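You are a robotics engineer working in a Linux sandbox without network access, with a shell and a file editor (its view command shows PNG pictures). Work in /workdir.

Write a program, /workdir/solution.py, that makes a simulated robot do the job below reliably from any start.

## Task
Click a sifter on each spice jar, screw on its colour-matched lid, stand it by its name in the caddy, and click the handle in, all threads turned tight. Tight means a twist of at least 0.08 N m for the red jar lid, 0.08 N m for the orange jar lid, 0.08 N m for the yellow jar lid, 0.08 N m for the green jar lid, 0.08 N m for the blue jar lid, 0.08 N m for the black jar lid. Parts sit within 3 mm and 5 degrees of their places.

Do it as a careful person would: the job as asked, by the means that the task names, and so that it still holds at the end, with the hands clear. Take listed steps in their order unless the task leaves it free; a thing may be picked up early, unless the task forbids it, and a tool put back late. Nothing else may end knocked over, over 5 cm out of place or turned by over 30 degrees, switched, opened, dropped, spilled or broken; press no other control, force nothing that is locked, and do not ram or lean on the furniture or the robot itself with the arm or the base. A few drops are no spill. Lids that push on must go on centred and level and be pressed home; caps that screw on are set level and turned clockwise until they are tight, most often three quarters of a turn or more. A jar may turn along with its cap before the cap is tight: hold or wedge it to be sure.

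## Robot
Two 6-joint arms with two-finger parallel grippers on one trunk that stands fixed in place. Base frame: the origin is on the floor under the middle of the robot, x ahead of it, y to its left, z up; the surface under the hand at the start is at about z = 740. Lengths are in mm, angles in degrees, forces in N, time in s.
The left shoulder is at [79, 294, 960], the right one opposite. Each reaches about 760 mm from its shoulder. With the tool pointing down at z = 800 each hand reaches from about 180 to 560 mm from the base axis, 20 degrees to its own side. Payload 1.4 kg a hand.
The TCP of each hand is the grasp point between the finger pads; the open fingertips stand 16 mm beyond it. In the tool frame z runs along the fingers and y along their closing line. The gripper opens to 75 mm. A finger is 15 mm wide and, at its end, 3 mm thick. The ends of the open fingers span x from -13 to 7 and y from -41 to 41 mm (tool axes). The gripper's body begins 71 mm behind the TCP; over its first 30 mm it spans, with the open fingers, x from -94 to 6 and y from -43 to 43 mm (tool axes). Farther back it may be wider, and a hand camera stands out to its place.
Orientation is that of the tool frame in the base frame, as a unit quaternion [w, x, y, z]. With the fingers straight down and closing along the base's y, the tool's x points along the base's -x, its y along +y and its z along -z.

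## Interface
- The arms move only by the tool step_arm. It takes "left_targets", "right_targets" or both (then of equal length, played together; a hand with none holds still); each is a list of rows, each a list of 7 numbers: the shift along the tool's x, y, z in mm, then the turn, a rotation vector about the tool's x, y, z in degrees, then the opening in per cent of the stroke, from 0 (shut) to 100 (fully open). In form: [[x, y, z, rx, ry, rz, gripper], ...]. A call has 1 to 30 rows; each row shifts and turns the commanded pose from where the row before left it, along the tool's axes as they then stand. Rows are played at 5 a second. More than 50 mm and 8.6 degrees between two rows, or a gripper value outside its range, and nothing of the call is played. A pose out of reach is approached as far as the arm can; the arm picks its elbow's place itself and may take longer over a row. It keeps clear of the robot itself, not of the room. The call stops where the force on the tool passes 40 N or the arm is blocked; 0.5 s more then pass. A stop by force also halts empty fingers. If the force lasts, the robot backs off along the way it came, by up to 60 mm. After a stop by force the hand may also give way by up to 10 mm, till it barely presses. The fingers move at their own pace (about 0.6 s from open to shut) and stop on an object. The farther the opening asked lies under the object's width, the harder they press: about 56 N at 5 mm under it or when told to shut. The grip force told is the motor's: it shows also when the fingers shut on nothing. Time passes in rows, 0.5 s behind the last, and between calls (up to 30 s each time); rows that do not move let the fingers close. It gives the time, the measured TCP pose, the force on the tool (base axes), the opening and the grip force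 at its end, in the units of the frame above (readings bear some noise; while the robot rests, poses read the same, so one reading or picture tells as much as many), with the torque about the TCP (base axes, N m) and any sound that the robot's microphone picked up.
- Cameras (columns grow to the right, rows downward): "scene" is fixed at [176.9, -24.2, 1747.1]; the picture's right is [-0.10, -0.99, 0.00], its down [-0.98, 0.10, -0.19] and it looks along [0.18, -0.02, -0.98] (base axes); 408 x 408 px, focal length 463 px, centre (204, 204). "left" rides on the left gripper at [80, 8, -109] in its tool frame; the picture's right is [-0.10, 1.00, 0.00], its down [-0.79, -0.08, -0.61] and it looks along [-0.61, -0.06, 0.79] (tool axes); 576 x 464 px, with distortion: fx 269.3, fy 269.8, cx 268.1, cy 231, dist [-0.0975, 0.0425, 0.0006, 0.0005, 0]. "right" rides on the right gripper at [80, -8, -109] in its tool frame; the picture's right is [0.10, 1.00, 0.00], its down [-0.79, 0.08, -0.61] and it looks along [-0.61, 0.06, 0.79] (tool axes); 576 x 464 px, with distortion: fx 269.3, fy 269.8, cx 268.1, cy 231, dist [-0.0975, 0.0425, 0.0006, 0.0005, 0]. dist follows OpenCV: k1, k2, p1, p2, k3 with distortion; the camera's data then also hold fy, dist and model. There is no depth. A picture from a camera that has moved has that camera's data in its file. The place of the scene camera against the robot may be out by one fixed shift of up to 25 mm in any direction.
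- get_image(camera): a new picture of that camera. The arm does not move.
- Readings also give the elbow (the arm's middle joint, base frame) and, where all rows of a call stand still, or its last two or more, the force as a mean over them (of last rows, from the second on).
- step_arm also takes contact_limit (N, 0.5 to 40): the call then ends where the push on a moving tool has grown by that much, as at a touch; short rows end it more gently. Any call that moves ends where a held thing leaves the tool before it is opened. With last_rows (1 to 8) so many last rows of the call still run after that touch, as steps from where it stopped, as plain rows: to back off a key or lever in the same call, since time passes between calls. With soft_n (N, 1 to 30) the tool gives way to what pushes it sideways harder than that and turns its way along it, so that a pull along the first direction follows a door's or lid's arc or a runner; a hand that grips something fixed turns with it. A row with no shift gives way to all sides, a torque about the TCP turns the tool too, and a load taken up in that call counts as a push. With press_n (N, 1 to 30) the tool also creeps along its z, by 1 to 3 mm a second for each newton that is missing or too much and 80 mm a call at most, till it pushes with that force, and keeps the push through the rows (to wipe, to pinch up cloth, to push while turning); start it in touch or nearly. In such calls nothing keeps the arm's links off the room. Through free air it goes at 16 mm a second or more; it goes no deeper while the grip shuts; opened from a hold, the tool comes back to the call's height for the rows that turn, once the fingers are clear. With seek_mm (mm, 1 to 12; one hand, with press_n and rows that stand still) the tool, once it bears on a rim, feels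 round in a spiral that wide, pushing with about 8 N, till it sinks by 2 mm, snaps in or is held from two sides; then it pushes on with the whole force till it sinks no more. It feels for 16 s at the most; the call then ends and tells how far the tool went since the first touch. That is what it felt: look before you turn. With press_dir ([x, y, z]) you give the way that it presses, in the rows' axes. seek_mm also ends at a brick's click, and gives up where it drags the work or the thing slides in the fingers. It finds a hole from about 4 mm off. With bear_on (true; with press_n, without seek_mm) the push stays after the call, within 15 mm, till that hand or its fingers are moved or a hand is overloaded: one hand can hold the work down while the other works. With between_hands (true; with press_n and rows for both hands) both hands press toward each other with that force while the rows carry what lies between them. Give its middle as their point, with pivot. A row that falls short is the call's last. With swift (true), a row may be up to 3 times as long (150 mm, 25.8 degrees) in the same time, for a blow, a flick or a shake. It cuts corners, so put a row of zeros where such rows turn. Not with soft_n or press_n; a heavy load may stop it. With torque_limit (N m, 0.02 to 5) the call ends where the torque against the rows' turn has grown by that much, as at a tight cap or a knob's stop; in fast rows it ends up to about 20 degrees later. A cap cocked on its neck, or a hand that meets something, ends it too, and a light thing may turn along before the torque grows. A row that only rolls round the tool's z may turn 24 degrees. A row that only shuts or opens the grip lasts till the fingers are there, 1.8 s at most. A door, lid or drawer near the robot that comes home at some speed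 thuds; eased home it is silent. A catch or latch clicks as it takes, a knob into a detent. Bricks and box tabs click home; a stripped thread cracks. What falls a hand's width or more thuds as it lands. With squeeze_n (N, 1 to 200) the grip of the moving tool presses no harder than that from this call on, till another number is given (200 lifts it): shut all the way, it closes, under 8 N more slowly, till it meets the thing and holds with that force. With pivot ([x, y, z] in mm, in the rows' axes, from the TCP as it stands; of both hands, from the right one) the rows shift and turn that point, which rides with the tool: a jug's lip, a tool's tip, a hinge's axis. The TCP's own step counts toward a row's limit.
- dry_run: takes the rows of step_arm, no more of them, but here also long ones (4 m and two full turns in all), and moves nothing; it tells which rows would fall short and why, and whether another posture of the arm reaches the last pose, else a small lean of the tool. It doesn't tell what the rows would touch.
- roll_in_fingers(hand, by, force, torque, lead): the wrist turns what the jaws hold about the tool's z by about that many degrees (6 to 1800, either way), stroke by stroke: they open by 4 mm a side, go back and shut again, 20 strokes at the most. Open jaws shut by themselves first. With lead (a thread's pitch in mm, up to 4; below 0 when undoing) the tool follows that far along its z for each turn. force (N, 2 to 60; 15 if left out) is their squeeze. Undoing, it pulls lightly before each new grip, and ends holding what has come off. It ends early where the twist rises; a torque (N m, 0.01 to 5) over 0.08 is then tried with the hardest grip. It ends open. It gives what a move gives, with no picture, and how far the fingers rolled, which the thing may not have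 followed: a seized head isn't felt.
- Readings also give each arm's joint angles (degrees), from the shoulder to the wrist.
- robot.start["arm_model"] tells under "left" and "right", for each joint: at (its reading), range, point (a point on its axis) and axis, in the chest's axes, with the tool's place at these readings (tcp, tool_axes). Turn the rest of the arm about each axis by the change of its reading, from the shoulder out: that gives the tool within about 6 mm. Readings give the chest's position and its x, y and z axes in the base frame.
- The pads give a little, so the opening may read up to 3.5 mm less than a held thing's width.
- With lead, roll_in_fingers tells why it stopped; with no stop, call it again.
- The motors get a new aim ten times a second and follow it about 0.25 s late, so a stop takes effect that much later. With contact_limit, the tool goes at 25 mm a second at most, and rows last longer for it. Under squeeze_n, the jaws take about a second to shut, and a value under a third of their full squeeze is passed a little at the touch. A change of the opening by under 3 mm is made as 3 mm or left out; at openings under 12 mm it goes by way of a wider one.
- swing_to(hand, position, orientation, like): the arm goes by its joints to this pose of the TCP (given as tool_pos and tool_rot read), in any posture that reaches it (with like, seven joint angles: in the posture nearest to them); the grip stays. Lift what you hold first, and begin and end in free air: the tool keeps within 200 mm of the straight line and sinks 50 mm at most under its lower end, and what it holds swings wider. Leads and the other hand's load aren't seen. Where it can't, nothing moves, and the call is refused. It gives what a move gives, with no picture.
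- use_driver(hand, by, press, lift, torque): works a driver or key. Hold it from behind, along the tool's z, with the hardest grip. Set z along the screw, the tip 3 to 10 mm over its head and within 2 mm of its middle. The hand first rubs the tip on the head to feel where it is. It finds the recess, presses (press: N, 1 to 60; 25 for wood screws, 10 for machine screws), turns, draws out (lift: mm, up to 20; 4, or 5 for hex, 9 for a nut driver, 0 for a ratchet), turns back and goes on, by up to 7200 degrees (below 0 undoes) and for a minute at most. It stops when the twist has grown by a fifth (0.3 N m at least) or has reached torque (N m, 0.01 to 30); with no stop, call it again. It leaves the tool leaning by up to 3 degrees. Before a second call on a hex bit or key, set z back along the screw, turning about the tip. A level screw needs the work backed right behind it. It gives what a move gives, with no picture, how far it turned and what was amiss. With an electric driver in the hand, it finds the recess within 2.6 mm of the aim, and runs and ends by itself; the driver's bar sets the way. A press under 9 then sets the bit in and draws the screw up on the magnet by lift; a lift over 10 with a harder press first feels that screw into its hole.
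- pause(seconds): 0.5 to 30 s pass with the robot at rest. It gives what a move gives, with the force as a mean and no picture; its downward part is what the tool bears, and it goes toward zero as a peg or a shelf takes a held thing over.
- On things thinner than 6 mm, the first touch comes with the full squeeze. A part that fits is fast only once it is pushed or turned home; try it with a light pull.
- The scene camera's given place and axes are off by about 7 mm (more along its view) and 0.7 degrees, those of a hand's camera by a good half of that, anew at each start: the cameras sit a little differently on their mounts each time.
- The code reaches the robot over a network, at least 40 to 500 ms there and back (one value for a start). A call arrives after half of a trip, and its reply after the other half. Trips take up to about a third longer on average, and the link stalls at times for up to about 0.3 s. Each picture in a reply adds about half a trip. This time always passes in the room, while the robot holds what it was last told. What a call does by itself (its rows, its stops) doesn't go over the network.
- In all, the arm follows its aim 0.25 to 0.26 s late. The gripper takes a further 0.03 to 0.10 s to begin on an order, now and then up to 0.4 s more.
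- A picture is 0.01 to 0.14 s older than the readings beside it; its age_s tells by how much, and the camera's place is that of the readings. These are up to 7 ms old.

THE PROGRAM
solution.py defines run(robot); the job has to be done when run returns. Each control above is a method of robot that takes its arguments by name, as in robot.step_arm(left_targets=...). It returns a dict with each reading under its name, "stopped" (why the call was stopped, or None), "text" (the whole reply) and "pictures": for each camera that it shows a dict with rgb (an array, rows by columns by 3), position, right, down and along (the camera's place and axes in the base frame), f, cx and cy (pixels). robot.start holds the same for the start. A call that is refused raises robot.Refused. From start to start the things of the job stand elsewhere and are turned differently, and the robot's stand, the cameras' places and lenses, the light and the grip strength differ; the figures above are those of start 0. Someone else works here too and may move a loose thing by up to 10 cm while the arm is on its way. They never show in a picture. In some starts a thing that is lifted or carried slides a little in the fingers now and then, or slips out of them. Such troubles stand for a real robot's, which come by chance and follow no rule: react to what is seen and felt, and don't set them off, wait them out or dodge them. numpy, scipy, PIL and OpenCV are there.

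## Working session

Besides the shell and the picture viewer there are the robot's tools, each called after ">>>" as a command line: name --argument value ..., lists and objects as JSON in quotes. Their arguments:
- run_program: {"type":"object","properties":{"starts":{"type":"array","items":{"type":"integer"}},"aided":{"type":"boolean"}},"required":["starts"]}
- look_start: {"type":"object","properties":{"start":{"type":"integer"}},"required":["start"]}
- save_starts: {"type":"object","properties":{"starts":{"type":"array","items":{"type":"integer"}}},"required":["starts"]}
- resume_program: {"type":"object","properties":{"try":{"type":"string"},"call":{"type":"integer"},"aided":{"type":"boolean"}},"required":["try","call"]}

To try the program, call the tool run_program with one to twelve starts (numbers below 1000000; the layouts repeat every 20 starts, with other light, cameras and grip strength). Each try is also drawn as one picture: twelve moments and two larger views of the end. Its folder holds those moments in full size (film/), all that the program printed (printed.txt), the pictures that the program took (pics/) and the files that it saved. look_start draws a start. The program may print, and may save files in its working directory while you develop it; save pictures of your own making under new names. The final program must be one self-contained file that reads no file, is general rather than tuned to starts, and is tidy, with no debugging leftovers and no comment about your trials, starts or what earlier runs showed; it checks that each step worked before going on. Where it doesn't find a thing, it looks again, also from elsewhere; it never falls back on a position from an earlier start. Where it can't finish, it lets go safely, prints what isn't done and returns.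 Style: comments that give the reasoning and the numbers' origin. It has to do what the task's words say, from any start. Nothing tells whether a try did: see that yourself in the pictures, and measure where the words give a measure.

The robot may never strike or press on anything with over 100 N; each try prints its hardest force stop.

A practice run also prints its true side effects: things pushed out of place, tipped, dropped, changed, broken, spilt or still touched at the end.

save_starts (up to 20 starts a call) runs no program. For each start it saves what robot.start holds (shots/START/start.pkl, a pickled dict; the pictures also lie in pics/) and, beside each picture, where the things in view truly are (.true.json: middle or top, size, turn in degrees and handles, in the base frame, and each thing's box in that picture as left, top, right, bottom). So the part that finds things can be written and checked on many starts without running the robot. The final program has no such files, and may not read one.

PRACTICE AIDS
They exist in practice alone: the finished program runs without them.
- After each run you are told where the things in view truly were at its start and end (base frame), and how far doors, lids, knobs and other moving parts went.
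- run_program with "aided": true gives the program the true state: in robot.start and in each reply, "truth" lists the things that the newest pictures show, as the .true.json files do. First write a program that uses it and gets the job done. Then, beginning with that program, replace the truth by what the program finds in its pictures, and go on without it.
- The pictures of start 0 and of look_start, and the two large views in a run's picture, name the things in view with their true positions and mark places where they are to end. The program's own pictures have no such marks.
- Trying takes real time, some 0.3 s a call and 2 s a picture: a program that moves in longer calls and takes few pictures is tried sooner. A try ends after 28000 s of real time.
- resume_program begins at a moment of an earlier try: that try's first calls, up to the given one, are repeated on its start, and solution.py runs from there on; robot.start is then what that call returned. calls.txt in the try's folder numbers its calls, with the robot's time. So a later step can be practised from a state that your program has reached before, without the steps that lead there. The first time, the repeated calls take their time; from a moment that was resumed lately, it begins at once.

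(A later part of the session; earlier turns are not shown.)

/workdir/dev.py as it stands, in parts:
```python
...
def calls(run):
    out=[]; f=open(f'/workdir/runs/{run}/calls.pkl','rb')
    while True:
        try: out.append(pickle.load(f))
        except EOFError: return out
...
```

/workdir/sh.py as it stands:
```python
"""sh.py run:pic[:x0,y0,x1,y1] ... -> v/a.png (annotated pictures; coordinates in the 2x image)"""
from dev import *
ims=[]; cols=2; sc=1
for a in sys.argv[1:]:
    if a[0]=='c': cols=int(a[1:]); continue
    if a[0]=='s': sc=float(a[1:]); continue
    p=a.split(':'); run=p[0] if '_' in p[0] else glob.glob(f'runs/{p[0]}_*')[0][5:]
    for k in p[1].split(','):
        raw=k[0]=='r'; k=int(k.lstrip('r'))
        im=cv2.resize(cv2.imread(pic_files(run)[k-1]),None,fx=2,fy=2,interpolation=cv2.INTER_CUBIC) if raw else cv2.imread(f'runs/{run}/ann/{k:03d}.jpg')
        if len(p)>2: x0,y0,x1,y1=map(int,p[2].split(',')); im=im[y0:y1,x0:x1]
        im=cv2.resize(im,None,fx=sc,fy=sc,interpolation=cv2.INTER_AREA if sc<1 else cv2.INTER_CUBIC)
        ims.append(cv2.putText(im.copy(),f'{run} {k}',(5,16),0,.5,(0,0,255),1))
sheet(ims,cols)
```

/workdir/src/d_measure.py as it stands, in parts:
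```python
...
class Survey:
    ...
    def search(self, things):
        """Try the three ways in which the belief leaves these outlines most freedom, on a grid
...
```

```bash
cd /workdir && export OMP_NUM_THREADS=1 && cat > t60.py <<'E'
import glob,re,numpy as np,collections
C=collections.Counter(); N=collections.Counter()
for f in sorted(glob.glob('runs/0[234][0-9]_*/log.txt')):
    if int(f[5:8])<24: continue
    L=open(f).read().split('\n'); key=None; prac=False
    for i,l in enumerate(L):
        m=re.search(r'\] pick \w (.*?) (-?\d+)',l)
        if m:
            step=L[i-1].split('] ')[1].split()[0]; p=int(m.group(2)); prac=False
            fallen=step=='lay_anew' or step=='shift' and (p<-20 or p>=50 and any('FALLEN' in x for x in L[i:i+3]))
            key=(m.group(1).split()[-1],step,'fallen' if fallen else '', '' if fallen else ('steep' if p>=28 else 'low')); N[key]+=1; w=None
        if 'clasped' in l: w=l[l.index('w='):]
        if 'PRACTICE' in l: prac=True; N[key]-=1
        if ('left the tool' in l or 'slipped' in l) and not prac:
            C[key]+=1; print(f[5:-8],l[:12],key,p,w,re.search(r'row \d+|slipped',l).group(0))
for k in sorted(N): print(k,C[k],N[k])
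E
python t60.py; python sh.py c4 s0.45 040_start78:r129,r130,r147,r156,r174,r175,r176,r179
```

```text
024_start4 [120|269] PR ('jar', 'shift', 'fallen', '') -40 w=43.9 local [-32.3   0.   45.5] row 9
024_start5 [132|266] PR ('jar', 'lay_anew', 'fallen', '') -90 w=45.1 local [-75.6   0.    7.4] row 8
027_start87 [57|130] PRI ('jar', 'shift', '', 'steep') 28 w=44.1 local [21.1 -0.  47.2] row 6
027_start90 [630|1280] P ('jar', 'stand_in_well', '', 'steep') 28 w=44.8 local [33.8 -0.  73.5] row 9
027_start90 [642|1300] P ('jar', 'stand_in_well', '', 'low') 20 w=44.8 local [23.5 -0.  77.5] row 10
032_start202 [822|1739] P ('jar', 'stand_in_well', '', 'steep') 40 w=44.9 local [46.6  0.  64.3] row 6
032_start204 [677|1330] P ('jar', 'stand_in_well', '', 'low') 0 w=44.6 local [-1.  -0.  81.5] row 6
032_start210 [669|1287] P ('jar', 'lay_anew', 'fallen', '') -90 w=44.9 local [-74.8   0.    7.1] row 15
032_start213 [110|243] PR ('jar', 'shift', '', 'steep') 40 w=43.7 local [30.  -0.  44.7] row 7
032_start213 [704|1388] P ('jar', 'shift', 'fallen', '') -40 w=44.3 local [-48.3  -0.   64.9] row 11
032_start214 [57|148] PRI ('jar', 'shift', '', 'low') 20 w=44.0 local [15.4  0.  53.3] row 5
032_start214 [253|565] PR ('jar', 'shift', '', 'low') 0 w=43.6 local [-0.6  0.  54.7] row 7
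032_start214 [752|1759] P ('jar', 'lay_anew', 'fallen', '') -90 w=44.8 local [-75.9  -0.    9.2] row 5
032_start214 [911|2116] P ('jar', 'stand_in_well', '', 'low') 20 w=44.8 local [24.  -0.  77.8] row 17
032_start216 [744|1703] P ('jar', 'stand_in_well', '', 'low') 20 w=44.9 local [24.5  0.  77.1] row 8
039_start214 [10|2146] PR ('jar', 'lay_anew', 'fallen', '') 140 w=43.6 local [10.6 -0.  -6. ] row 5
040_start222 [818|1715] P ('jar', 'stand_in_well', '', 'steep') 28 w=17.1 local [  2.  -56.2 130.6] row 9
040_start229 [112|249] PR ('jar', 'shift', '', 'steep') 35 w=44.1 local [27.4 -0.  47.3] row 7
040_start78 [792|1616] P ('jar', 'shift', 'fallen', '') -40 w=44.2 local [-48.3   0.   64. ] row 9
040_start78 [809|1651] P ('jar', 'lay_anew', 'fallen', '') -80 w=43.7 local [-45.4   0.   16.5] row 7Traceback (most recent call last):
  File "/workdir/t60.py", line 16, in <module>
    for k in sorted(N): print(k,C[k],N[k])
             ~~~~~~^^^
TypeError: '<' not supported between instances of 'tuple' and 'NoneType'
```

View /workdir/v/a.png

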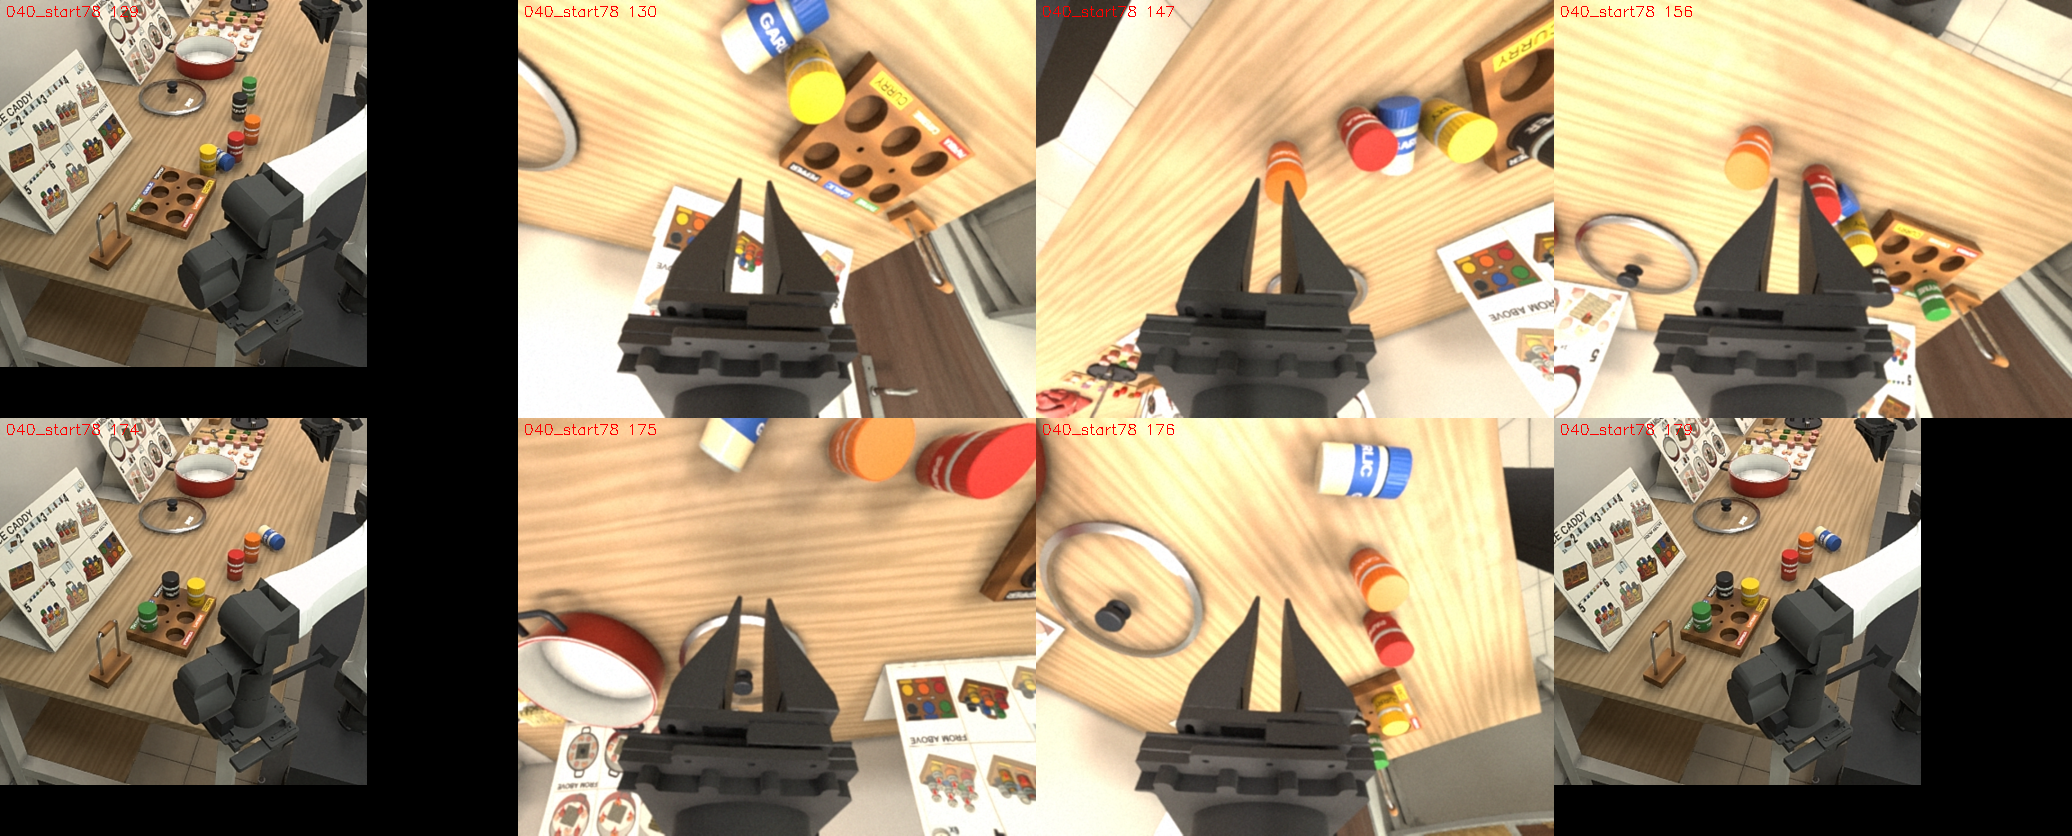

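```bash
cd /workdir && sed -i 's/sorted(N)/sorted(N,key=str)/' t60.py && python t60.py | grep "^(" ; sed -n 596,632p runs/040_start200/log.txt | sed 's/\.0,/,/g; s/\.0\]/]/g; s/  */ /g; s/ cpu.*//' | cut -c1-150
```

```text
('jar', 'lay_anew', 'fallen', '') 5 42
('jar', 'shift', '', 'low') 2 65
('jar', 'shift', '', 'steep') 3 52
('jar', 'shift', 'fallen', '') 3 51
('jar', 'stand_in_well', '', 'low') 4 94
('jar', 'stand_in_well', '', 'steep') 3 138
('lid', 'put_lid_on', '', 'low') 0 211
('lid', 'shift', '', 'low') 0 130
('lid', 'shift', '', 'steep') 0 43
('sifter', 'click_sifter', '', 'low') 0 213
('sifter', 'click_sifter', '', 'steep') 0 4
[806|1628] pic 172 left n=3 sup=0.96 dhand [-1. -0.4 -1.2] held 0.96 d[ 0.1 -0.1 -0.1 0.1 0.1 -0. ]
[808|1630] pic 173 left n=3 sup=0.94 dhand [-0.4 -0.1 -0.2] held 0.95 d[ 0. -0. -0. 0. -0. -0.]
[812|1637] settled [ 4.6 0.3 -0.4] rot [0.1 0.1 0.3]
[814|1638] pic 174 left n=3 sup=0.94 dhand [-0.1 0. -0.3] held 0.95 d[-0. -0. 0. 0. -0. -0.]
[818|1645] settled [ 3.9 0.8 -1.1] rot [0.2 0.2 0.3]
[820|1646] pic 175 left n=3 sup=0.90 dhand [ 0. 0.2 -0.4] held 0.90 d[ 0. -0. -0. 0. 0. -0.]
[824|1653] settled [ 4.9 0.3 -1.5] rot [ 0. -0. 0.4]
[826|1654] pic 176 left n=3 sup=0.93 dhand [-0.2 -0.3 0. ] held 0.93 d[ 0. -0. -0. 0. 0. -0.]
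[830|1661] settled [ 4.1 -0.4 -2.7] rot [-0.2 -0.1 0.4]
[832|1664] pic 177 left n=5 sup=0.91 dhand [-0.3 -0.2 -0.3] held 0.95 d[ 0. 0. -0. -0. -0. 0.]
[834|1666] pic 178 left n=3 sup=0.93 dhand [-0.7 -0.4 -0.5] held 0.93 d[-0. 0. 0. -0. -0. 0.]
[836|1668] pic 179 left n=3 sup=0.94 dhand [-0.1 -0.1 -0.3] held 0.96 d[-0. 0. 0. -0. -0. 0.]
[840|1675] settled [ 3.9 0.9 -2.9] rot [0.3 0.2 0.2]
[842|1676] pic 180 left n=3 sup=0.93 dhand [ 0.5 0.7 -0.3] held 0.93 d[-0.1 -0. 0. -0. -0. 0. ]
[846|1683] settled [ 3.6 -1.1 0.1] rot [-0.2 -0.3 0.2]
[848|1684] pic 181 left n=3 sup=0.90 dhand [ 0.2 -0. 0.1] held 0.90 d[-0. 0. 0. -0. 0. 0.]
[852|1692] settled [ 4.9 -1.8 3. ] rot [-0.3 -0.9 0.4]
[854|1693] pic 182 left n=3 sup=0.90 dhand [ 0. -0.1 0.5] held 0.90 d[ 0.1 0. -0.1 0. 0.1 0. ]
[858|1700] settled [ 3.3 1.8 -2.5] rot [ 0.4 -0.1 0.5]
[860|1702] pic 183 left n=5 sup=0.92 dhand [-0.4 -0.4 -0.3] held 0.95 d[ 0. 0. -0. -0. -0. 0.]
[862|1704] pic 184 left n=3 sup=0.93 dhand [-0.4 -0.4 -0.2] held 0.93 d[-0. 0. 0. 0. -0. -0.]
[864|1706] pic 185 left n=3 sup=0.96 dhand [ 0.3 0.7 -0.6] held 0.96 d[-0. 0. 0. -0. 0. 0.]
[868|1713] settled [ 1.7 1. -2.7] rot [0.2 0. 0.4]
[869|1717] sank [ 6.7 -3.4 20.3] z=28.3
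[871|1718] pic 186 left n=3 sup=0.92 dhand [ 0.1 -0.3 0.5] held 0.92 d[ 0. 0. 0. -0. -0. 0.]
[875|1726] settled [ 2.9 1. -3. ] rot [0.2 0. 0.3]
[877|1727] pic 187 left n=3 sup=0.93 dhand [ 0.1 -0.2 0.1] held 0.93 d[-0. 0. 0. -0. -0. 0.]
[881|1734] settled [2.2 0.9 2.1] rot [0.3 0. 0.1]
[882|1739] sank [ 6.5 -3.2 19.8] z=27.8
[884|1740] pic 188 left n=3 sup=0.93 dhand [ 0.2 0.1 -0.2] held 0.93 d[ 0. 0. 0. -0. -0. 0.]
[888|1747] settled [ 1.9 0. -3.3] rot [ 0.2 -0.1 0.4]
[889|1751] sank [ 2.6 -0.6 19.6] z=27.6
[889|1751] PRINT Setback: the green jar keeps landing on the rim of the caddy.
[889|1751] unload L
[889|1751] set_down L [336. -24. 740.] -49.6
[891|1754] pic 189 left n=6 sup=0.96 dhand [-0.4 0. -0.4] held 0.96 d[ 0. 0. -0. -0. 0. 0.]
[893|1757] pic 190 left n=3 sup=0.95 dhand [ 0. -0.2 0. ] held 0.96 d[ 0. 0. 0. -0. 0. 0.]
```

```bash
cd /workdir && sed -n '584,596p;632,655p' runs/040_start200/log.txt | sed 's/\.0,/,/g; s/\.0\]/]/g; s/  */ /g; s/ cpu.*//' | cut -c1-150; python - <<'E'
from dev import *
c=calls('040_start200')
for n in range(806,819):
    nm,kw,r=c[n]
    if nm=='step_arm': print(n,len(kw['left_targets']),np.round(np.sum(kw['left_targets'],0)[:6],1),r['left_tool_pos'],r['left_joint angles'],r['left_ft_force'],r['stopped'],r['text'][:0])
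print(c[812][2]['text'][:900])
E
python sh.py c2 s0.7 040_start200:173,174
```

```text
[789|1596] sank [-0.3 0.4 -0.2] z=7.8
[790|1598] bear F=8 miss [1.3 0.9 1.1] z=9.1 hd=41 ft [-1.6 -1.7 6.7] tq=0.040 w=44.9 
[791|1599] bear F=0 miss [-0.8 -1.4 -0.5] z=8.6 hd=40 ft [-0.4 -0.8 1.2] tq=0.010 w=44.9 
[794|1602] pic 169 right n=4 sup=0.90 dhand [-0.8 0.5 -0.7]
[794|1602] --- next (plan 0.2s)
[794|1602] stand_in_well green jar L 20 -17.7 -62.8
[794|1602] pick L green jar 20 -17.7
[797|1613] pic 170 left n=2 sup=0.96 dhand [-0.2 0.1 -0.1]
[800|1618] settled [ 1. -0.3 1.6] rot [ 0.5 -0.6 1.3]
[802|1621] clasped w=44.9 local [26.2 -0. 78.3]
[802|1621] insert L caddy 30.0 8.0
[804|1626] pic 171 left n=5 sup=0.92 dhand [-0.4 -0.3 -0.1] held 0.92 d[-0. -0.5 -0.7 0.4 0.2 -0.1]
[806|1628] pic 172 left n=3 sup=0.96 dhand [-1. -0.4 -1.2] held 0.96 d[ 0.1 -0.1 -0.1 0.1 0.1 -0. ]
[893|1757] pic 190 left n=3 sup=0.95 dhand [ 0. -0.2 0. ] held 0.96 d[ 0. 0. 0. -0. 0. 0.]
[897|1763] pic 191 left n=3 sup=0.93 dhand [-0.4 0.1 -0.6]
[897|1763] --- next (plan 0.3s)
[897|1763] stand_in_well green jar R 0 44.6 91.7
[897|1763] pick R green jar 0 44.6
[900|1774] pic 192 right n=2 sup=0.91 dhand [-0.3 0.3 0.2]
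[901|1777] settled [-0.3 0.3 0.2] rot [ 0.1 -0. 0.2]
[903|1779] clasped w=44.9 local [-1.6 -0. 81.4]
[903|1779] insert R caddy 30.0 8.0
[905|1784] pic 193 right n=4 sup=0.80 dhand [-0.1 0.5 0.2] held 0.77 d[ 0.9 0.1 0.4 -0.2 0.6 0. ]
[907|1786] pic 194 right n=3 sup=0.85 dhand [-0.6 0.2 -0.4] held 0.90 d[ 0.7 -0.4 0.1 0.3 0.6 -0. ]
[909|1789] pic 195 right n=3 sup=0.84 dhand [-0. 0.4 0.3] held 0.90 d[ 0.3 -0.2 0. 0.1 0.3 -0. ]
[913|1794] settled [-0.8 -2. -0.2] rot [-0.6 0.1 -0.2]
[914|1798] sank [ 0.8 -0.3 1.6] z=9.6
[915|1799] bear F=8 miss [0.3 0.9 0.1] z=8.1 hd=92 ft [-0.3 0.9 7. ] tq=-0.020 w=44.9 
[916|1801] bear F=0 miss [-0.6 -0.5 -0.1] z=8.0 hd=92 ft [-2.9 -1.1 -0.1] tq=-0.010 w=44.9 
[919|1804] pic 196 right n=4 sup=0.83 dhand [ 0. -0.4 -0.2]
[919|1804] --- next (plan 0.6s)
[919|1804] fit_handle L [ 0.9 3.3 142.8] [0. 0. 7.]
[922|1818] pic 197 left n=3 sup=0.90 dhand [0.2 0.1 0.2]
[925|1823] settled [-0.9 0.5 1.7] rot [ 0.2 -0.4 0.3]
[927|1825] clasped w=16.8 local [ -3.8 -55.9 133.2]
[928|1828] insert L caddy 30.0 9.0
[930|1832] pic 198 left n=6 sup=0.80 dhand [-0. -0.1 0. ] held 0.80 d[ 0.2 -0.4 -0.3 0.2 0.1 0. ]
807 3 [ 5.4 -0.2 13.5 -0.2 -0.2  0.3] [456.4, -68.3, 861.5] [42.4, 54.4, 0.0, 52.5, 50.5, 83.0, -20.7] [1.9, -0.5, -0.4] None 
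809 5 [ 1.7 -1.1  1.2  0.4  0.6 -0.1] [456.7, -68.8, 861.5] [42.4, 54.3, 0.0, 52.6, 50.3, 83.0, -20.7] [2.3, -0.9, -1.6] None 
810 5 [0.  0.  0.1 0.  0.  0.1] [457.1, -69.3, 863.1] [42.4, 54.4, 0.0, 52.3, 50.5, 83.0, -20.7] [-1.4, 0.4, -2.3] None 
811 5 [-0.1 -0.1  0.   0.   0.1 -0. ] [457.2, -69.4, 863.5] [42.4, 54.3, 0.0, 52.3, 50.5, 83.0, -20.7] [1.8, -2.0, -2.4] None 
812 5 [ 0.   0.1 -0.   0.   0.  -0. ] [456.7, -68.9, 864.0] [42.4, 54.3, 0.0, 52.2, 50.8, 83.0, -20.7] [2.7, -2.2, -1.2] None 
813 3 [-1.4  0.6 -0.7 -0.3 -0.8  0.1] [456.2, -68.8, 861.8] [42.4, 54.3, 0.0, 52.7, 50.3, 83.0, -20.7] [3.3, -2.2, 0.1] None 
815 5 [ 1.9 -0.8  0.7  0.2  0.6 -0.1] [456.0, -68.8, 861.7] [42.4, 54.3, 0.0, 52.7, 50.3, 83.0, -20.7] [1.9, -1.1, -1.3] None 
816 5 [-0.2 -0.   0.1  0.1  0.1  0. ] [456.2, -69.1, 862.8] [42.5, 54.3, 0.0, 52.4, 50.5, 83.0, -20.7] [-0.4, 0.4, -2.8] None 
817 5 [-0.  0.  0. -0.  0. -0.] [456.4, -69.0, 863.1] [42.4, 54.3, 0.0, 52.4, 50.5, 83.0, -20.7] [2.0, -1.6, -1.2] None 
818 5 [0. 0. 0. 0. 0. 0.] [455.9, -68.7, 863.4] [42.4, 54.3, 0.0, 52.4, 50.7, 83.0, -20.7] [1.3, -2.4, -1.4] None 
clock: 1637.0
left_tool_pos: [456.7, -68.9, 864.0]
left_tool_rot: [0.182, 0.523, 0.827, -0.096]
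left_ft_force: [2.7, -2.2, -1.2]
left_torque: [0.05, -0.01, 0.0]
left_grip_width: 44.9
left_grip_force: 55.8
left_joint angles: [42.4, 54.3, 0.0, 52.2, 50.8, 83.0, -20.7]
left_elbow: [232.9, 142.0, 1114.2]
right_tool_pos: [201.9, -482.1, 1002.1]
right_tool_rot: [0.008, 0.409, 0.912, -0.007]
right_ft_force: [0.6, -0.5, 1.1]
right_torque: [-0.03, -0.03, 0.0]
right_grip_width: 55.9
right_grip_force: 0.0
right_joint angles: [-51.2, -0.5, 0.0, 99.8, 79.4, 90.4, -3.0]
right_elbow: [71.1, -313.9, 1224.0]
left joints allow a turn about the tool's z of: [100.0, -140.0]
chest position: [-0.0, 0.1, 960.0]
chest axes: [[1.0, 0.0, 0.0], [0.0, 1.0, 0.0], [0.0, 0.0, 1.0]]
```

View /workdir/v/a.png

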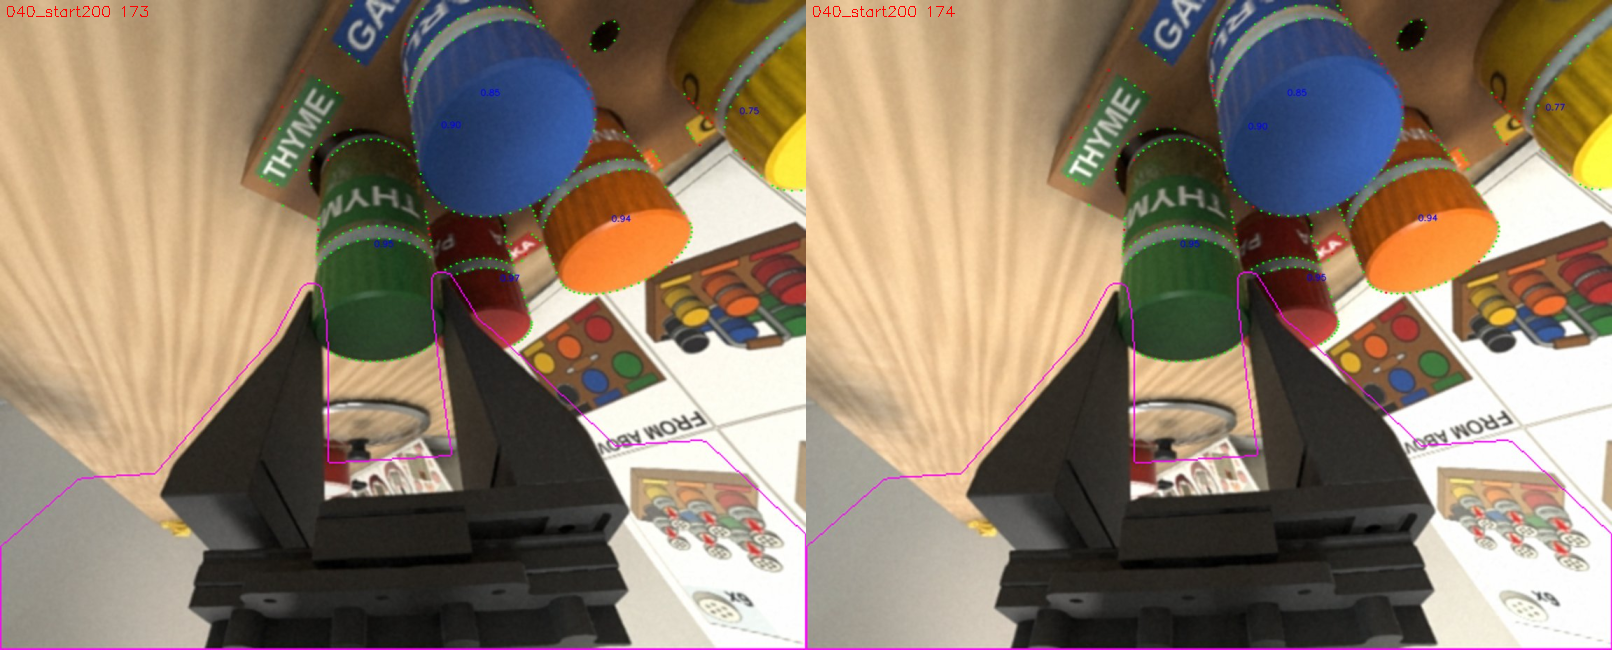

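```bash
cd /workdir && cat src/c_arm.py; sed -n 90,220p src/a_geom.py
```

```text
# --------------------------------------------------------------------------
# An arm: where its hand truly is, and how to get it somewhere
# --------------------------------------------------------------------------

class Setback(Exception):
    """A step did not work; the caller looks again and tries anew."""


STROKE = 75.0
BITE = np.array([-1.0, 0.0, 8.0])       # the point of the pads that a thing's axis runs through
PLAY = np.array([0.07, 0.04, 0.04, 0.06, 0.08, 0.08])       # degrees left unexplained, per joint
# The joints give like springs (degrees per N m): 80 N m/rad in the arm, 10 in the wrist.
GIVE = np.degrees(1 / np.array([80.0, 80.0, 80.0, 10.0, 10.0, 10.0]))
FRICTION = np.array([0.27, 0.22, 0.18, 0.35, 0.37, 0.40])   # degrees a joint rests short of its aim,
LOAD_FRICTION = np.array([0, 0.06, 0.06, 0, 0, 0])          # and more for each N m of weight on it,
STICKING = np.array([0.08, 0.1, 0.08, 0.12, 0.2, 0.2])      # and how much that scatters
DROOP = np.array([0, -0.1, -0.08, 0, 0, 0])                 # degrees to aim high, whichever way it goes


def eased(rows):
    """Shares of a way for each row, slow at both ends."""
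    count = int(np.ceil(1.3 * rows)) + 1
    return (1 - np.cos(np.pi * np.arange(1, count + 1) / count)) / 2


class Arm:
    """The readings come from the motors. The true pose follows from them through a shifted,
    tilted foot, a zero error in each joint, sag under gravity and the gears' backlash."""

    def __init__(self, robot, hand, belief):
        self.robot, self.hand, self.belief = robot, hand, belief
        self.chain = Chain(hand)
        self.foot = belief.add([8, 6, 4, 0.6, 0.8, 0.01], [0, 0, 0, 0, -0.8, 0])
        self.zero = belief.add([0.5, 0.5, 0.5, 2.2, 2.2, 2.2])
        self.sag = belief.add([0, 0.02, 0.02, 0.08, 0.15, 0.15], [0, 0.04, 0.025, 0.26, 0.2, 0.2])
        self.backlash = belief.add([0.06] * 6, 0.13)
        self.play = belief.add(PLAY)
        self.index = np.r_[self.foot, self.zero, self.sag, self.backlash, self.play]
        self.mount = belief.add([3.5] * 3 + [0.25] * 3)
        side = SIDE[hand]
        right, along = np.array([-0.0975 * side, 0.9952, 0]), np.array([-0.609, -0.0597 * side, 0.7909])
        self.camera_mount = given_pose({"position": [80, 8 * side, -109.4], "right": right,
                                        "down": np.cross(along, right), "along": along})
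        self.reading_bias = np.zeros(3)
        self.lift = 0.0                 # N upward, on a load; below zero while it presses down
        self.lift_point = np.zeros(3)   # where, in the tool frame
        self.trailing = np.zeros(6)     # -1 to 1: where each link lies in its backlash
        self.q = self.chain.solve(self.read_pose(robot.start))
        self.note(robot.start)
        self.note_picture(robot.start["pictures"][hand])
        self.aim, self.aim_is_sure = self.chain.tool(self.q), True
        self.friction, self.droop, self.limits = FRICTION, DROOP, JOINT_RANGE.copy()
        self.opening = 100.0
        self.held, self.held_width = None, 0.0
        self.fumbles = 0                # how often it has tried to get rid of its load after a setback
        self.parked = False
        self.other = None               # the other arm
        self.heard = ""
        self.fingers = Thing(belief, "fingers")
        self.fingers.put(np.eye(4), np.zeros(6), self)
        self.finger_sightings = 0

    # ---- where it is

    def read_pose(self, reply):
        w, x, y, z = reply[self.hand + "_tool_rot"]
        sine = np.linalg.norm([x, y, z])
        turn = np.degrees(2 * np.arctan2(sine, w)) * np.array([x, y, z]) / max(sine, 1e-9)
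        return frame(np.array(reply[self.hand + "_tool_pos"]) - self.reading_bias, turn)

    def set_angles(self, q):
        if q is not None:
            moved = np.abs(q - self.q)
            self.trailing = np.clip(self.trailing - (q - self.q) * (moved > 0.1) / 0.15, -1, 1)
            self.belief.fade(self.play, np.exp(-moved / 2 - moved.max() / 40), PLAY)
            self.q = q
        self.load = self.chain.gravity(self.q) - self.effort(self.q)

    def effort(self, q):
        """The joint torques that the lift takes."""
        if not self.lift:
            return np.zeros(6)
        return self.chain.torques(q, self.lift * UP, carry(self.chain.tool(q), self.lift_point))

    def note(self, reply):
        self.reply = reply
        self.width = reply[self.hand + "_grip_width"]
        self.force = np.array(reply.get(self.hand + "_mean force", reply[self.hand + "_ft_force"]))
        self.twist = reply[self.hand + "_torque"][2]
        self.set_angles(self.chain.solve(self.read_pose(reply)))

    def note_picture(self, picture):
        """A picture's camera data give the read pose with more digits than the readings do."""
        pose = given_pose(picture) @ inverse(self.camera_mount)
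        error = np.clip(self.read_pose(self.reply)[:3, 3] - pose[:3, 3], -1, 1)
        self.reading_bias = self.reading_bias + error * (0.3 if self.reading_bias.any() else 1)
        self.set_angles(self.chain.solve(pose))

    def joint_error(self, values, load, trailing):
        weighed = np.tanh(load / 0.1)       # 0.1 N m of weight takes up the backlash
        side = weighed + (1 - np.abs(weighed)) * trailing
        return values[self.zero] + values[self.sag] * load + values[self.backlash] * side + values[self.play]

    def footing(self, values):
        step = values[self.foot]
        return frame(self.chain.foot + step[:3], step[3:]) @ frame(-self.chain.foot)

    def pose(self, values=None):
        values = self.belief.mean if values is None else values
        q = self.q + self.joint_error(values, self.load, self.trailing)
        return self.footing(values) @ self.chain.tool(q)

    def camera_in_hand(self, values=None):
        values = self.belief.mean if values is None else values
        return nudged(self.camera_mount, values[self.mount])

    def camera(self, values=None):
        return self.pose(values) @ self.camera_in_hand(values)

    def angles_for(self, pose, trailing=0.0):
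        """The readings at which the hand truly has this pose, or None."""
        values = self.belief.mean
        q = self.chain.solve(inverse(self.footing(values)) @ pose)
        if q is None:
            return None
        return q - self.joint_error(values, self.chain.gravity(q) - self.effort(q), trailing)

    def slack_at(self, pose):
        values = self.belief.mean
        q = self.chain.solve(inverse(self.footing(values)) @ pose)
        return slack(None if q is None else q - values[self.zero], self.limits)

    def reachable(self, pose):
        """High up, the wrist can't point straight down far out: the pose tipped outward as needed."""
        across = level(bearing(pose[:3, 3] - self.chain.foot) - 90)
        for tip in np.arange(0, 25, 1.5):
            tipped = nudged(pose, np.r_[0, 0, 0, across * tip])
            if self.slack_at(tipped) >= 2.5:
                return tipped
        return None

    # ---- moving

    def send(self, aims, rest=0, **options):
        """Play aims (joint readings) as rows. Rows are steps, so the aim is kept track of here,
        rounded as the controller rounds them; else the two would drift apart by millimetres."""
        rows, pose = [], self.aim
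        for aim in aims:
            for point in line(pose, self.chain.tool(aim), 49, 8.5):
                step = inverse(pose) @ point
                shift, turn = step[:3, 3].round(1), rotvec(step[:3, :3]).round(2)
                rows.append([*shift.tolist(), *turn.tolist(), self.opening])
                pose = pose @ frame(shift, turn)
        rows += [[0.0] * 6 + [self.opening]] * rest
        for first in range(0, len(rows), 30):
            reply = self.robot.step_arm(**{self.hand + "_targets": rows[first:first + 30]}, **options)
            self.note(reply)
            self.heard += str(reply.get("heard", ""))
            self.aim_is_sure &= "out of reach" not in reply["text"]
            if reply["stopped"]:
                self.fix_aim()
                self.other.aim_is_sure = False      # a stop takes back the aims of both arms
                raise Setback(f"the {self.hand} arm {reply['stopped'].split(';')[0]}")
        self.aim = pose

    def fix_aim(self):
        """After a stop or a pose out of reach, the aim is known only roughly; a swing to where
        the hand is sets it anew."""
        position, orientation, like = (self.reply[self.hand + name] for name in
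                                       ("_tool_pos", "_tool_rot", "_joint angles"))
        self.aim, self.aim_is_sure = self.read_pose(self.reply), False
        with contextlib.suppress(self.robot.Refused):
            self.note(self.robot.swing_to(hand=self.hand, position=position, orientation=orientation, like=like))
            self.aim_is_sure = True

    def angles_along(self, poses):
        path, last, trailing = [], self.q, self.trailing
        for pose in poses:
            q = self.angles_for(pose, trailing)
            if slack(q, self.limits) < 0.5:
                raise Setback(f"out of the {self.hand} arm's reach")
            trailing = np.clip(trailing - (q - last) / 0.3, -1, 1)
            last = self.angles_for(pose, trailing)
            path.append(last)
        return path

    def aim_for(self, q, way):
        """Beyond the joint angles by what each joint gives under the lift, and ahead by its friction."""
        friction = self.friction + LOAD_FRICTION * np.abs(self.chain.gravity(q))
        return q + GIVE * self.effort(q) + self.droop + way * friction

    def follow(self, path, rest=0):
        """Run through joint angles; returns which way each joint went last, and how far it is past its goal."""
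        start, anchor, way, aims = self.q, self.q, np.zeros(6), []
        for q in path:
            moving = np.abs(q - anchor) > 0.08
            way = np.where(moving, np.sign(q - anchor), way)
            anchor = np.where(moving, q, anchor)
            aims.append(self.aim_for(anchor, way))
        self.send(aims, rest)
        return way * (np.abs(self.q - start) > 0.5), self.q - anchor

    def glide(self, poses, rest=0):
        """Follow poses in free air, and learn a little from where the joints come to rest."""
        if not self.aim_is_sure:
            self.fix_aim()
        way, past = self.follow(self.angles_along(poses), rest)
        if poses and np.linalg.norm(self.miss(poses[-1], np.zeros(3))) > 20:
            # A joint that stays degrees short near the end of its range has met a stop there.
            stopped = (past[:, None] * [1, -1] > 3) & (np.abs(self.limits - self.q[:, None]) < 18)
            self.limits = np.where(stopped, self.q[:, None] + [-2, 2], self.limits)
            raise Setback(f"the {self.hand} arm didn't get to where it was sent")
        past = np.clip(past, -0.5, 0.5) * (way != 0)
        self.friction = self.friction - 0.06 * way * past
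        self.droop = self.droop - 0.06 * past

    def slide(self, goal, mm=20.0):
        """A straight move that starts and ends gently, at about mm a row."""
        start = self.pose()
        step = twist(start, goal)
        rows = max(np.linalg.norm(step[:3]) / mm, np.linalg.norm(step[3:]) / 5)
        self.glide([nudged(start, step * share) for share in eased(rows)])

    def steer(self, goal, point, mm=2.0, rest=0):
        """A short, exact move of a point of the hand. A joint that moves at all sticks and slips
        by a tenth of a degree or two, so only those move that gain more than this puts at risk."""
        wanted = self.angles_along([goal])[0] - self.q
        points, axes, _ = self.chain.joint_lines(self.q)
        lever = np.radians(np.cross(axes, carry(self.chain.tool(self.q), point) - points))
        effect = np.hstack([lever * [1, 1, 0.5], axes * 0.7]).T     # a degree weighs 0.7 mm
        risk = (effect ** 2).sum(0) * STICKING ** 2
        options = []
        for moving in itertools.product((0, 1), repeat=6):
            step = np.linalg.lstsq(effect * moving, effect @ wanted, rcond=None)[0]
            options.append((np.sum((effect @ (wanted - step)) ** 2) + risk @ moving, step))
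        step = min(options, key=lambda option: option[0])[1]
        count = int(np.linalg.norm(step @ lever) / mm) + 2
        self.follow([self.q + step * (i + 1) / count for i in range(count)], rest)

    def miss(self, goal, point):
        return carry(self.pose(), point) - carry(goal, point)

    def settle(self, goal, point, within, tries):
        """Correct the hand until this point of it is sideways within so many mm of its goal;
        returns what is left."""
        for tried in itertools.count():
            miss = self.miss(goal, point)
            if tried == tries or np.hypot(*miss[:2]) < within and abs(miss[2]) < 2 * within:
                return np.hypot(*miss[:2])
            self.steer(goal, point, rest=1)

    def bear(self, poses, forces, point, rest=0):
        """Hold these poses while pushing down with these forces at a point of the hand."""
        aims, last, self.lift_point = [], self.q, point
        for pose, force in zip(poses, forces):
            self.lift = -force
            q = self.angles_for(pose)
            if slack(q, self.limits) < 0.5:
                raise Setback(f"out of the {self.hand} arm's reach")
            aims.append(self.aim_for(q, np.clip((q - last) / 0.5, -1, 1)))
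            last = q
        self.send(aims, rest)

    def ease_off(self, pose):
        """Take a push back; else the hand would dive when the fingers open."""
        if self.lift < 0:
            self.bear([pose] * 4, -self.lift * np.array([0.65, 0.35, 0.1, 0]), self.lift_point)

    def pushing_aim(self, pose, force):
        """Where the aim lies while the hand pushes down with this force."""
        q = self.chain.solve(pose)
        return self.chain.tool(q + GIVE * self.chain.torques(q, -force * UP, pose[:3, 3]))

    def has_clicked(self):
        return "snap" in self.heard or "click" in self.heard

    def take(self, thing, weight):
        self.held, self.held_width, self.lift = thing, self.width, weight
        self.lift_point = thing.local()[:3, 3] if thing else np.zeros(3)

    def still_holds(self):
        return self.width > self.held_width - 5

    def allow_slide(self, mm):
        """Between flat pads a load can slide and turn in their plane only; the handle's round bar can also roll."""
        held, is_handle = self.held, self.held.kind == "handle"
        self.belief.loosen(held.index, mm * np.array([0.7, 0.05, 0.7, 0.05, 0.05, 0.05]))
        held.may_turn([0, 1, 0], BITE, mm * (0.3 if is_handle else 1.0))
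        held.may_turn(held.local()[:3, 0], BITE, mm * is_handle)

    def open_to(self, width):
        """Takes effect with the next rows."""
        self.opening = float(np.clip(100 * width / STROKE, 0, 100))

    def grip(self, width, **options):
        self.open_to(width)
        self.send([], rest=1, **options)

def attitude(pose):
    """Heading, pitch and lean of a tool pose."""
    turn = pose[:3, :3] @ DOWN
    return np.degrees([np.arctan2(turn[1, 0], turn[0, 0]), np.arcsin(np.clip(turn[2, 0], -1, 1)),
                       np.arctan2(turn[2, 1], turn[2, 2])])


def level(heading, length=1.0):
    return length * np.array([np.cos(np.radians(heading)), np.sin(np.radians(heading)), 0])


def bearing(vector):
    return np.degrees(np.arctan2(vector[1], vector[0]))


def wrapped(angle, period=360.0):
    return (angle + period / 2) % period - period / 2


def lean_of(pose):
    return np.degrees(np.arccos(np.clip(pose[2, 2], -1, 1)))


def apart(a, b):
    """Distance in the table's plane between two poses or points."""
    a, b = (np.asarray(v)[:2, 3] if np.ndim(v) == 2 else np.asarray(v)[:2] for v in (a, b))
    return float(np.linalg.norm(a - b))


def distances(places, point):
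    return np.linalg.norm(places[..., :2] - point[:2], axis=-1)


# --------------------------------------------------------------------------
# The arm's nominal geometry: robot.start["arm_model"] turned to zero angles
# --------------------------------------------------------------------------

JOINT_RANGE = np.array([[-148, 173], [-88, 118], [2, 175], [-88, 88], [2, 178], [-118, 118]], float)
UPPER_ARM, FOREARM, WRIST = 264.0, np.hypot(60, 245), 74.0
ELBOW_BEND = np.arctan2(60, 245)            # the forearm is cranked by 60 mm
TCP_FROM_WRIST = np.array([44.0, 0.0, 166.3])
# Link, centre of mass (x, inward, z at zero angles) and kg: rough figures, which only
# shape how the sag varies with posture; its size is estimated from the pictures.
MASSES = ((1, (80, 0, 1092), 1.47), (2, (40, 0, 1370), 0.98), (3, (20, 0, 1520), 0.47),
          (4, (20, 0, 1543), 0.4), (5, (20, 70, 1543), 0.7))


class Chain:
    def __init__(self, hand):
        side = self.side = SIDE[hand]
        self.foot = np.array([60.0, 300.0 * side, 960.0])
        self.points = np.array([[x, 300 * side, z] for x, z in (
            (60, 919), (80, 960), (80, 1224), (20, 1469), (20, 1543), (20, 1543))], float)
        self.axes = np.array([[0, 0, -side], [0, 1, 0], [0, 1, 0], [0, 1, 0],
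                              [-side, 0, 0], [0, 1, 0]], float)
        self.home = frame([64, 133.7 * side, 1543],
                          np.array([[1, 0, 0], [0, 0, -side], [0, side, 0]], float))

    def links(self, q):
        pose, poses = np.eye(4), []
        for point, axis, angle in zip(self.points, self.axes, q):
            turn = rot(axis * angle)
            pose = pose @ frame(point - turn @ point, turn)
            poses.append(pose)
        return poses

    def tool(self, q):
        return self.links(q)[-1] @ self.home

    def joint_lines(self, q):
        """A point on each joint's axis and its direction, and the links' poses."""
        links = self.links(q)
        points = np.array([carry(pose, p) for pose, p in zip(links, self.points)])
        axes = np.array([pose[:3, :3] @ a for pose, a in zip(links, self.axes)])
        return points, axes, links

    def torques(self, q, force, point):
        """Joint torques (N m) that a force at a point gives."""
        points, axes, _ = self.joint_lines(q)
        return (axes * np.cross((point - points) / 1000, force)).sum(1)

    def gravity(self, q):
        points, axes, links = self.joint_lines(q)
        total = np.zeros(6)
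        for link, (x, inward, z), mass in MASSES:
            arm = (carry(links[link], [x, (300 - inward) * self.side, z]) - points) / 1000
            total[:link + 1] += (9.81 * mass * (axes[:, 1] * arm[:, 0] - axes[:, 0] * arm[:, 1]))[:link + 1]
        return total

    def polar(self, pose):
        """Distance and bearing from the arm's foot, height, heading against that bearing, pitch
        and lean. Blending these moves the hand as the arm likes it and keeps a load upright."""
        swing = bearing(pose[:3, 3] - self.foot)
        heading, pitch, lean = attitude(pose)
        return np.array([apart(pose, self.foot), swing, pose[2, 3], wrapped(heading - swing), pitch, lean])

    def unpolar(self, values):
        out, swing, height, heading, pitch, lean = values
        return pointing([*(self.foot + level(swing, out))[:2], height], swing + heading, pitch, lean)

    def solve(self, pose):
        """Joint angles (elbow up) for a tool pose, or None where it is too far."""
        turn = pose[:3, :3]
        wrist = pose[:3, 3] - turn @ TCP_FROM_WRIST - self.foot
        swing = np.arctan2(wrist[1], wrist[0])
        ahead = np.array([np.cos(swing), np.sin(swing), 0])
        aside = np.array([-ahead[1], ahead[0], 0])
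        fingers = turn[:, 2]
        pitch = np.arctan2(fingers @ ahead, fingers[2]) % (2 * np.pi)
        out = wrist @ ahead - 20 - WRIST * np.sin(pitch)
        high = wrist[2] - WRIST * np.cos(pitch)
        cosine = (out ** 2 + high ** 2 - UPPER_ARM ** 2 - FOREARM ** 2) / (2 * UPPER_ARM * FOREARM)
        if abs(cosine) > 1:
            return None
        bend = np.arccos(cosine)
        shoulder = np.arctan2(out, high) - np.arctan2(FOREARM * np.sin(bend), UPPER_ARM + FOREARM * cosine)
        elbow = bend + ELBOW_BEND
        pitch_axis = np.cos(pitch) * ahead - np.sin(pitch) * UP
        roll = np.arctan2(pitch_axis @ turn[:, 1], pitch_axis @ turn[:, 0])
        return np.degrees([-self.side * swing, shoulder, elbow, pitch - shoulder - elbow,
                           np.pi / 2 + self.side * np.arcsin(np.clip(fingers @ aside, -1, 1)),
                           self.side * roll])


def slack(q, limits):
    """Degrees to the nearest joint limit. An elbow 13 degrees from straight counts as one, at half
    weight: straighter, it gains under 4 mm of reach, and the controller's force reckoning runs wild."""
    if q is None:
        return -90.0
    return min((q - limits[:, 0]).min(), (limits[:, 1] - q).min(), (q[2] - np.degrees(ELBOW_BEND) - 13) / 2)
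```

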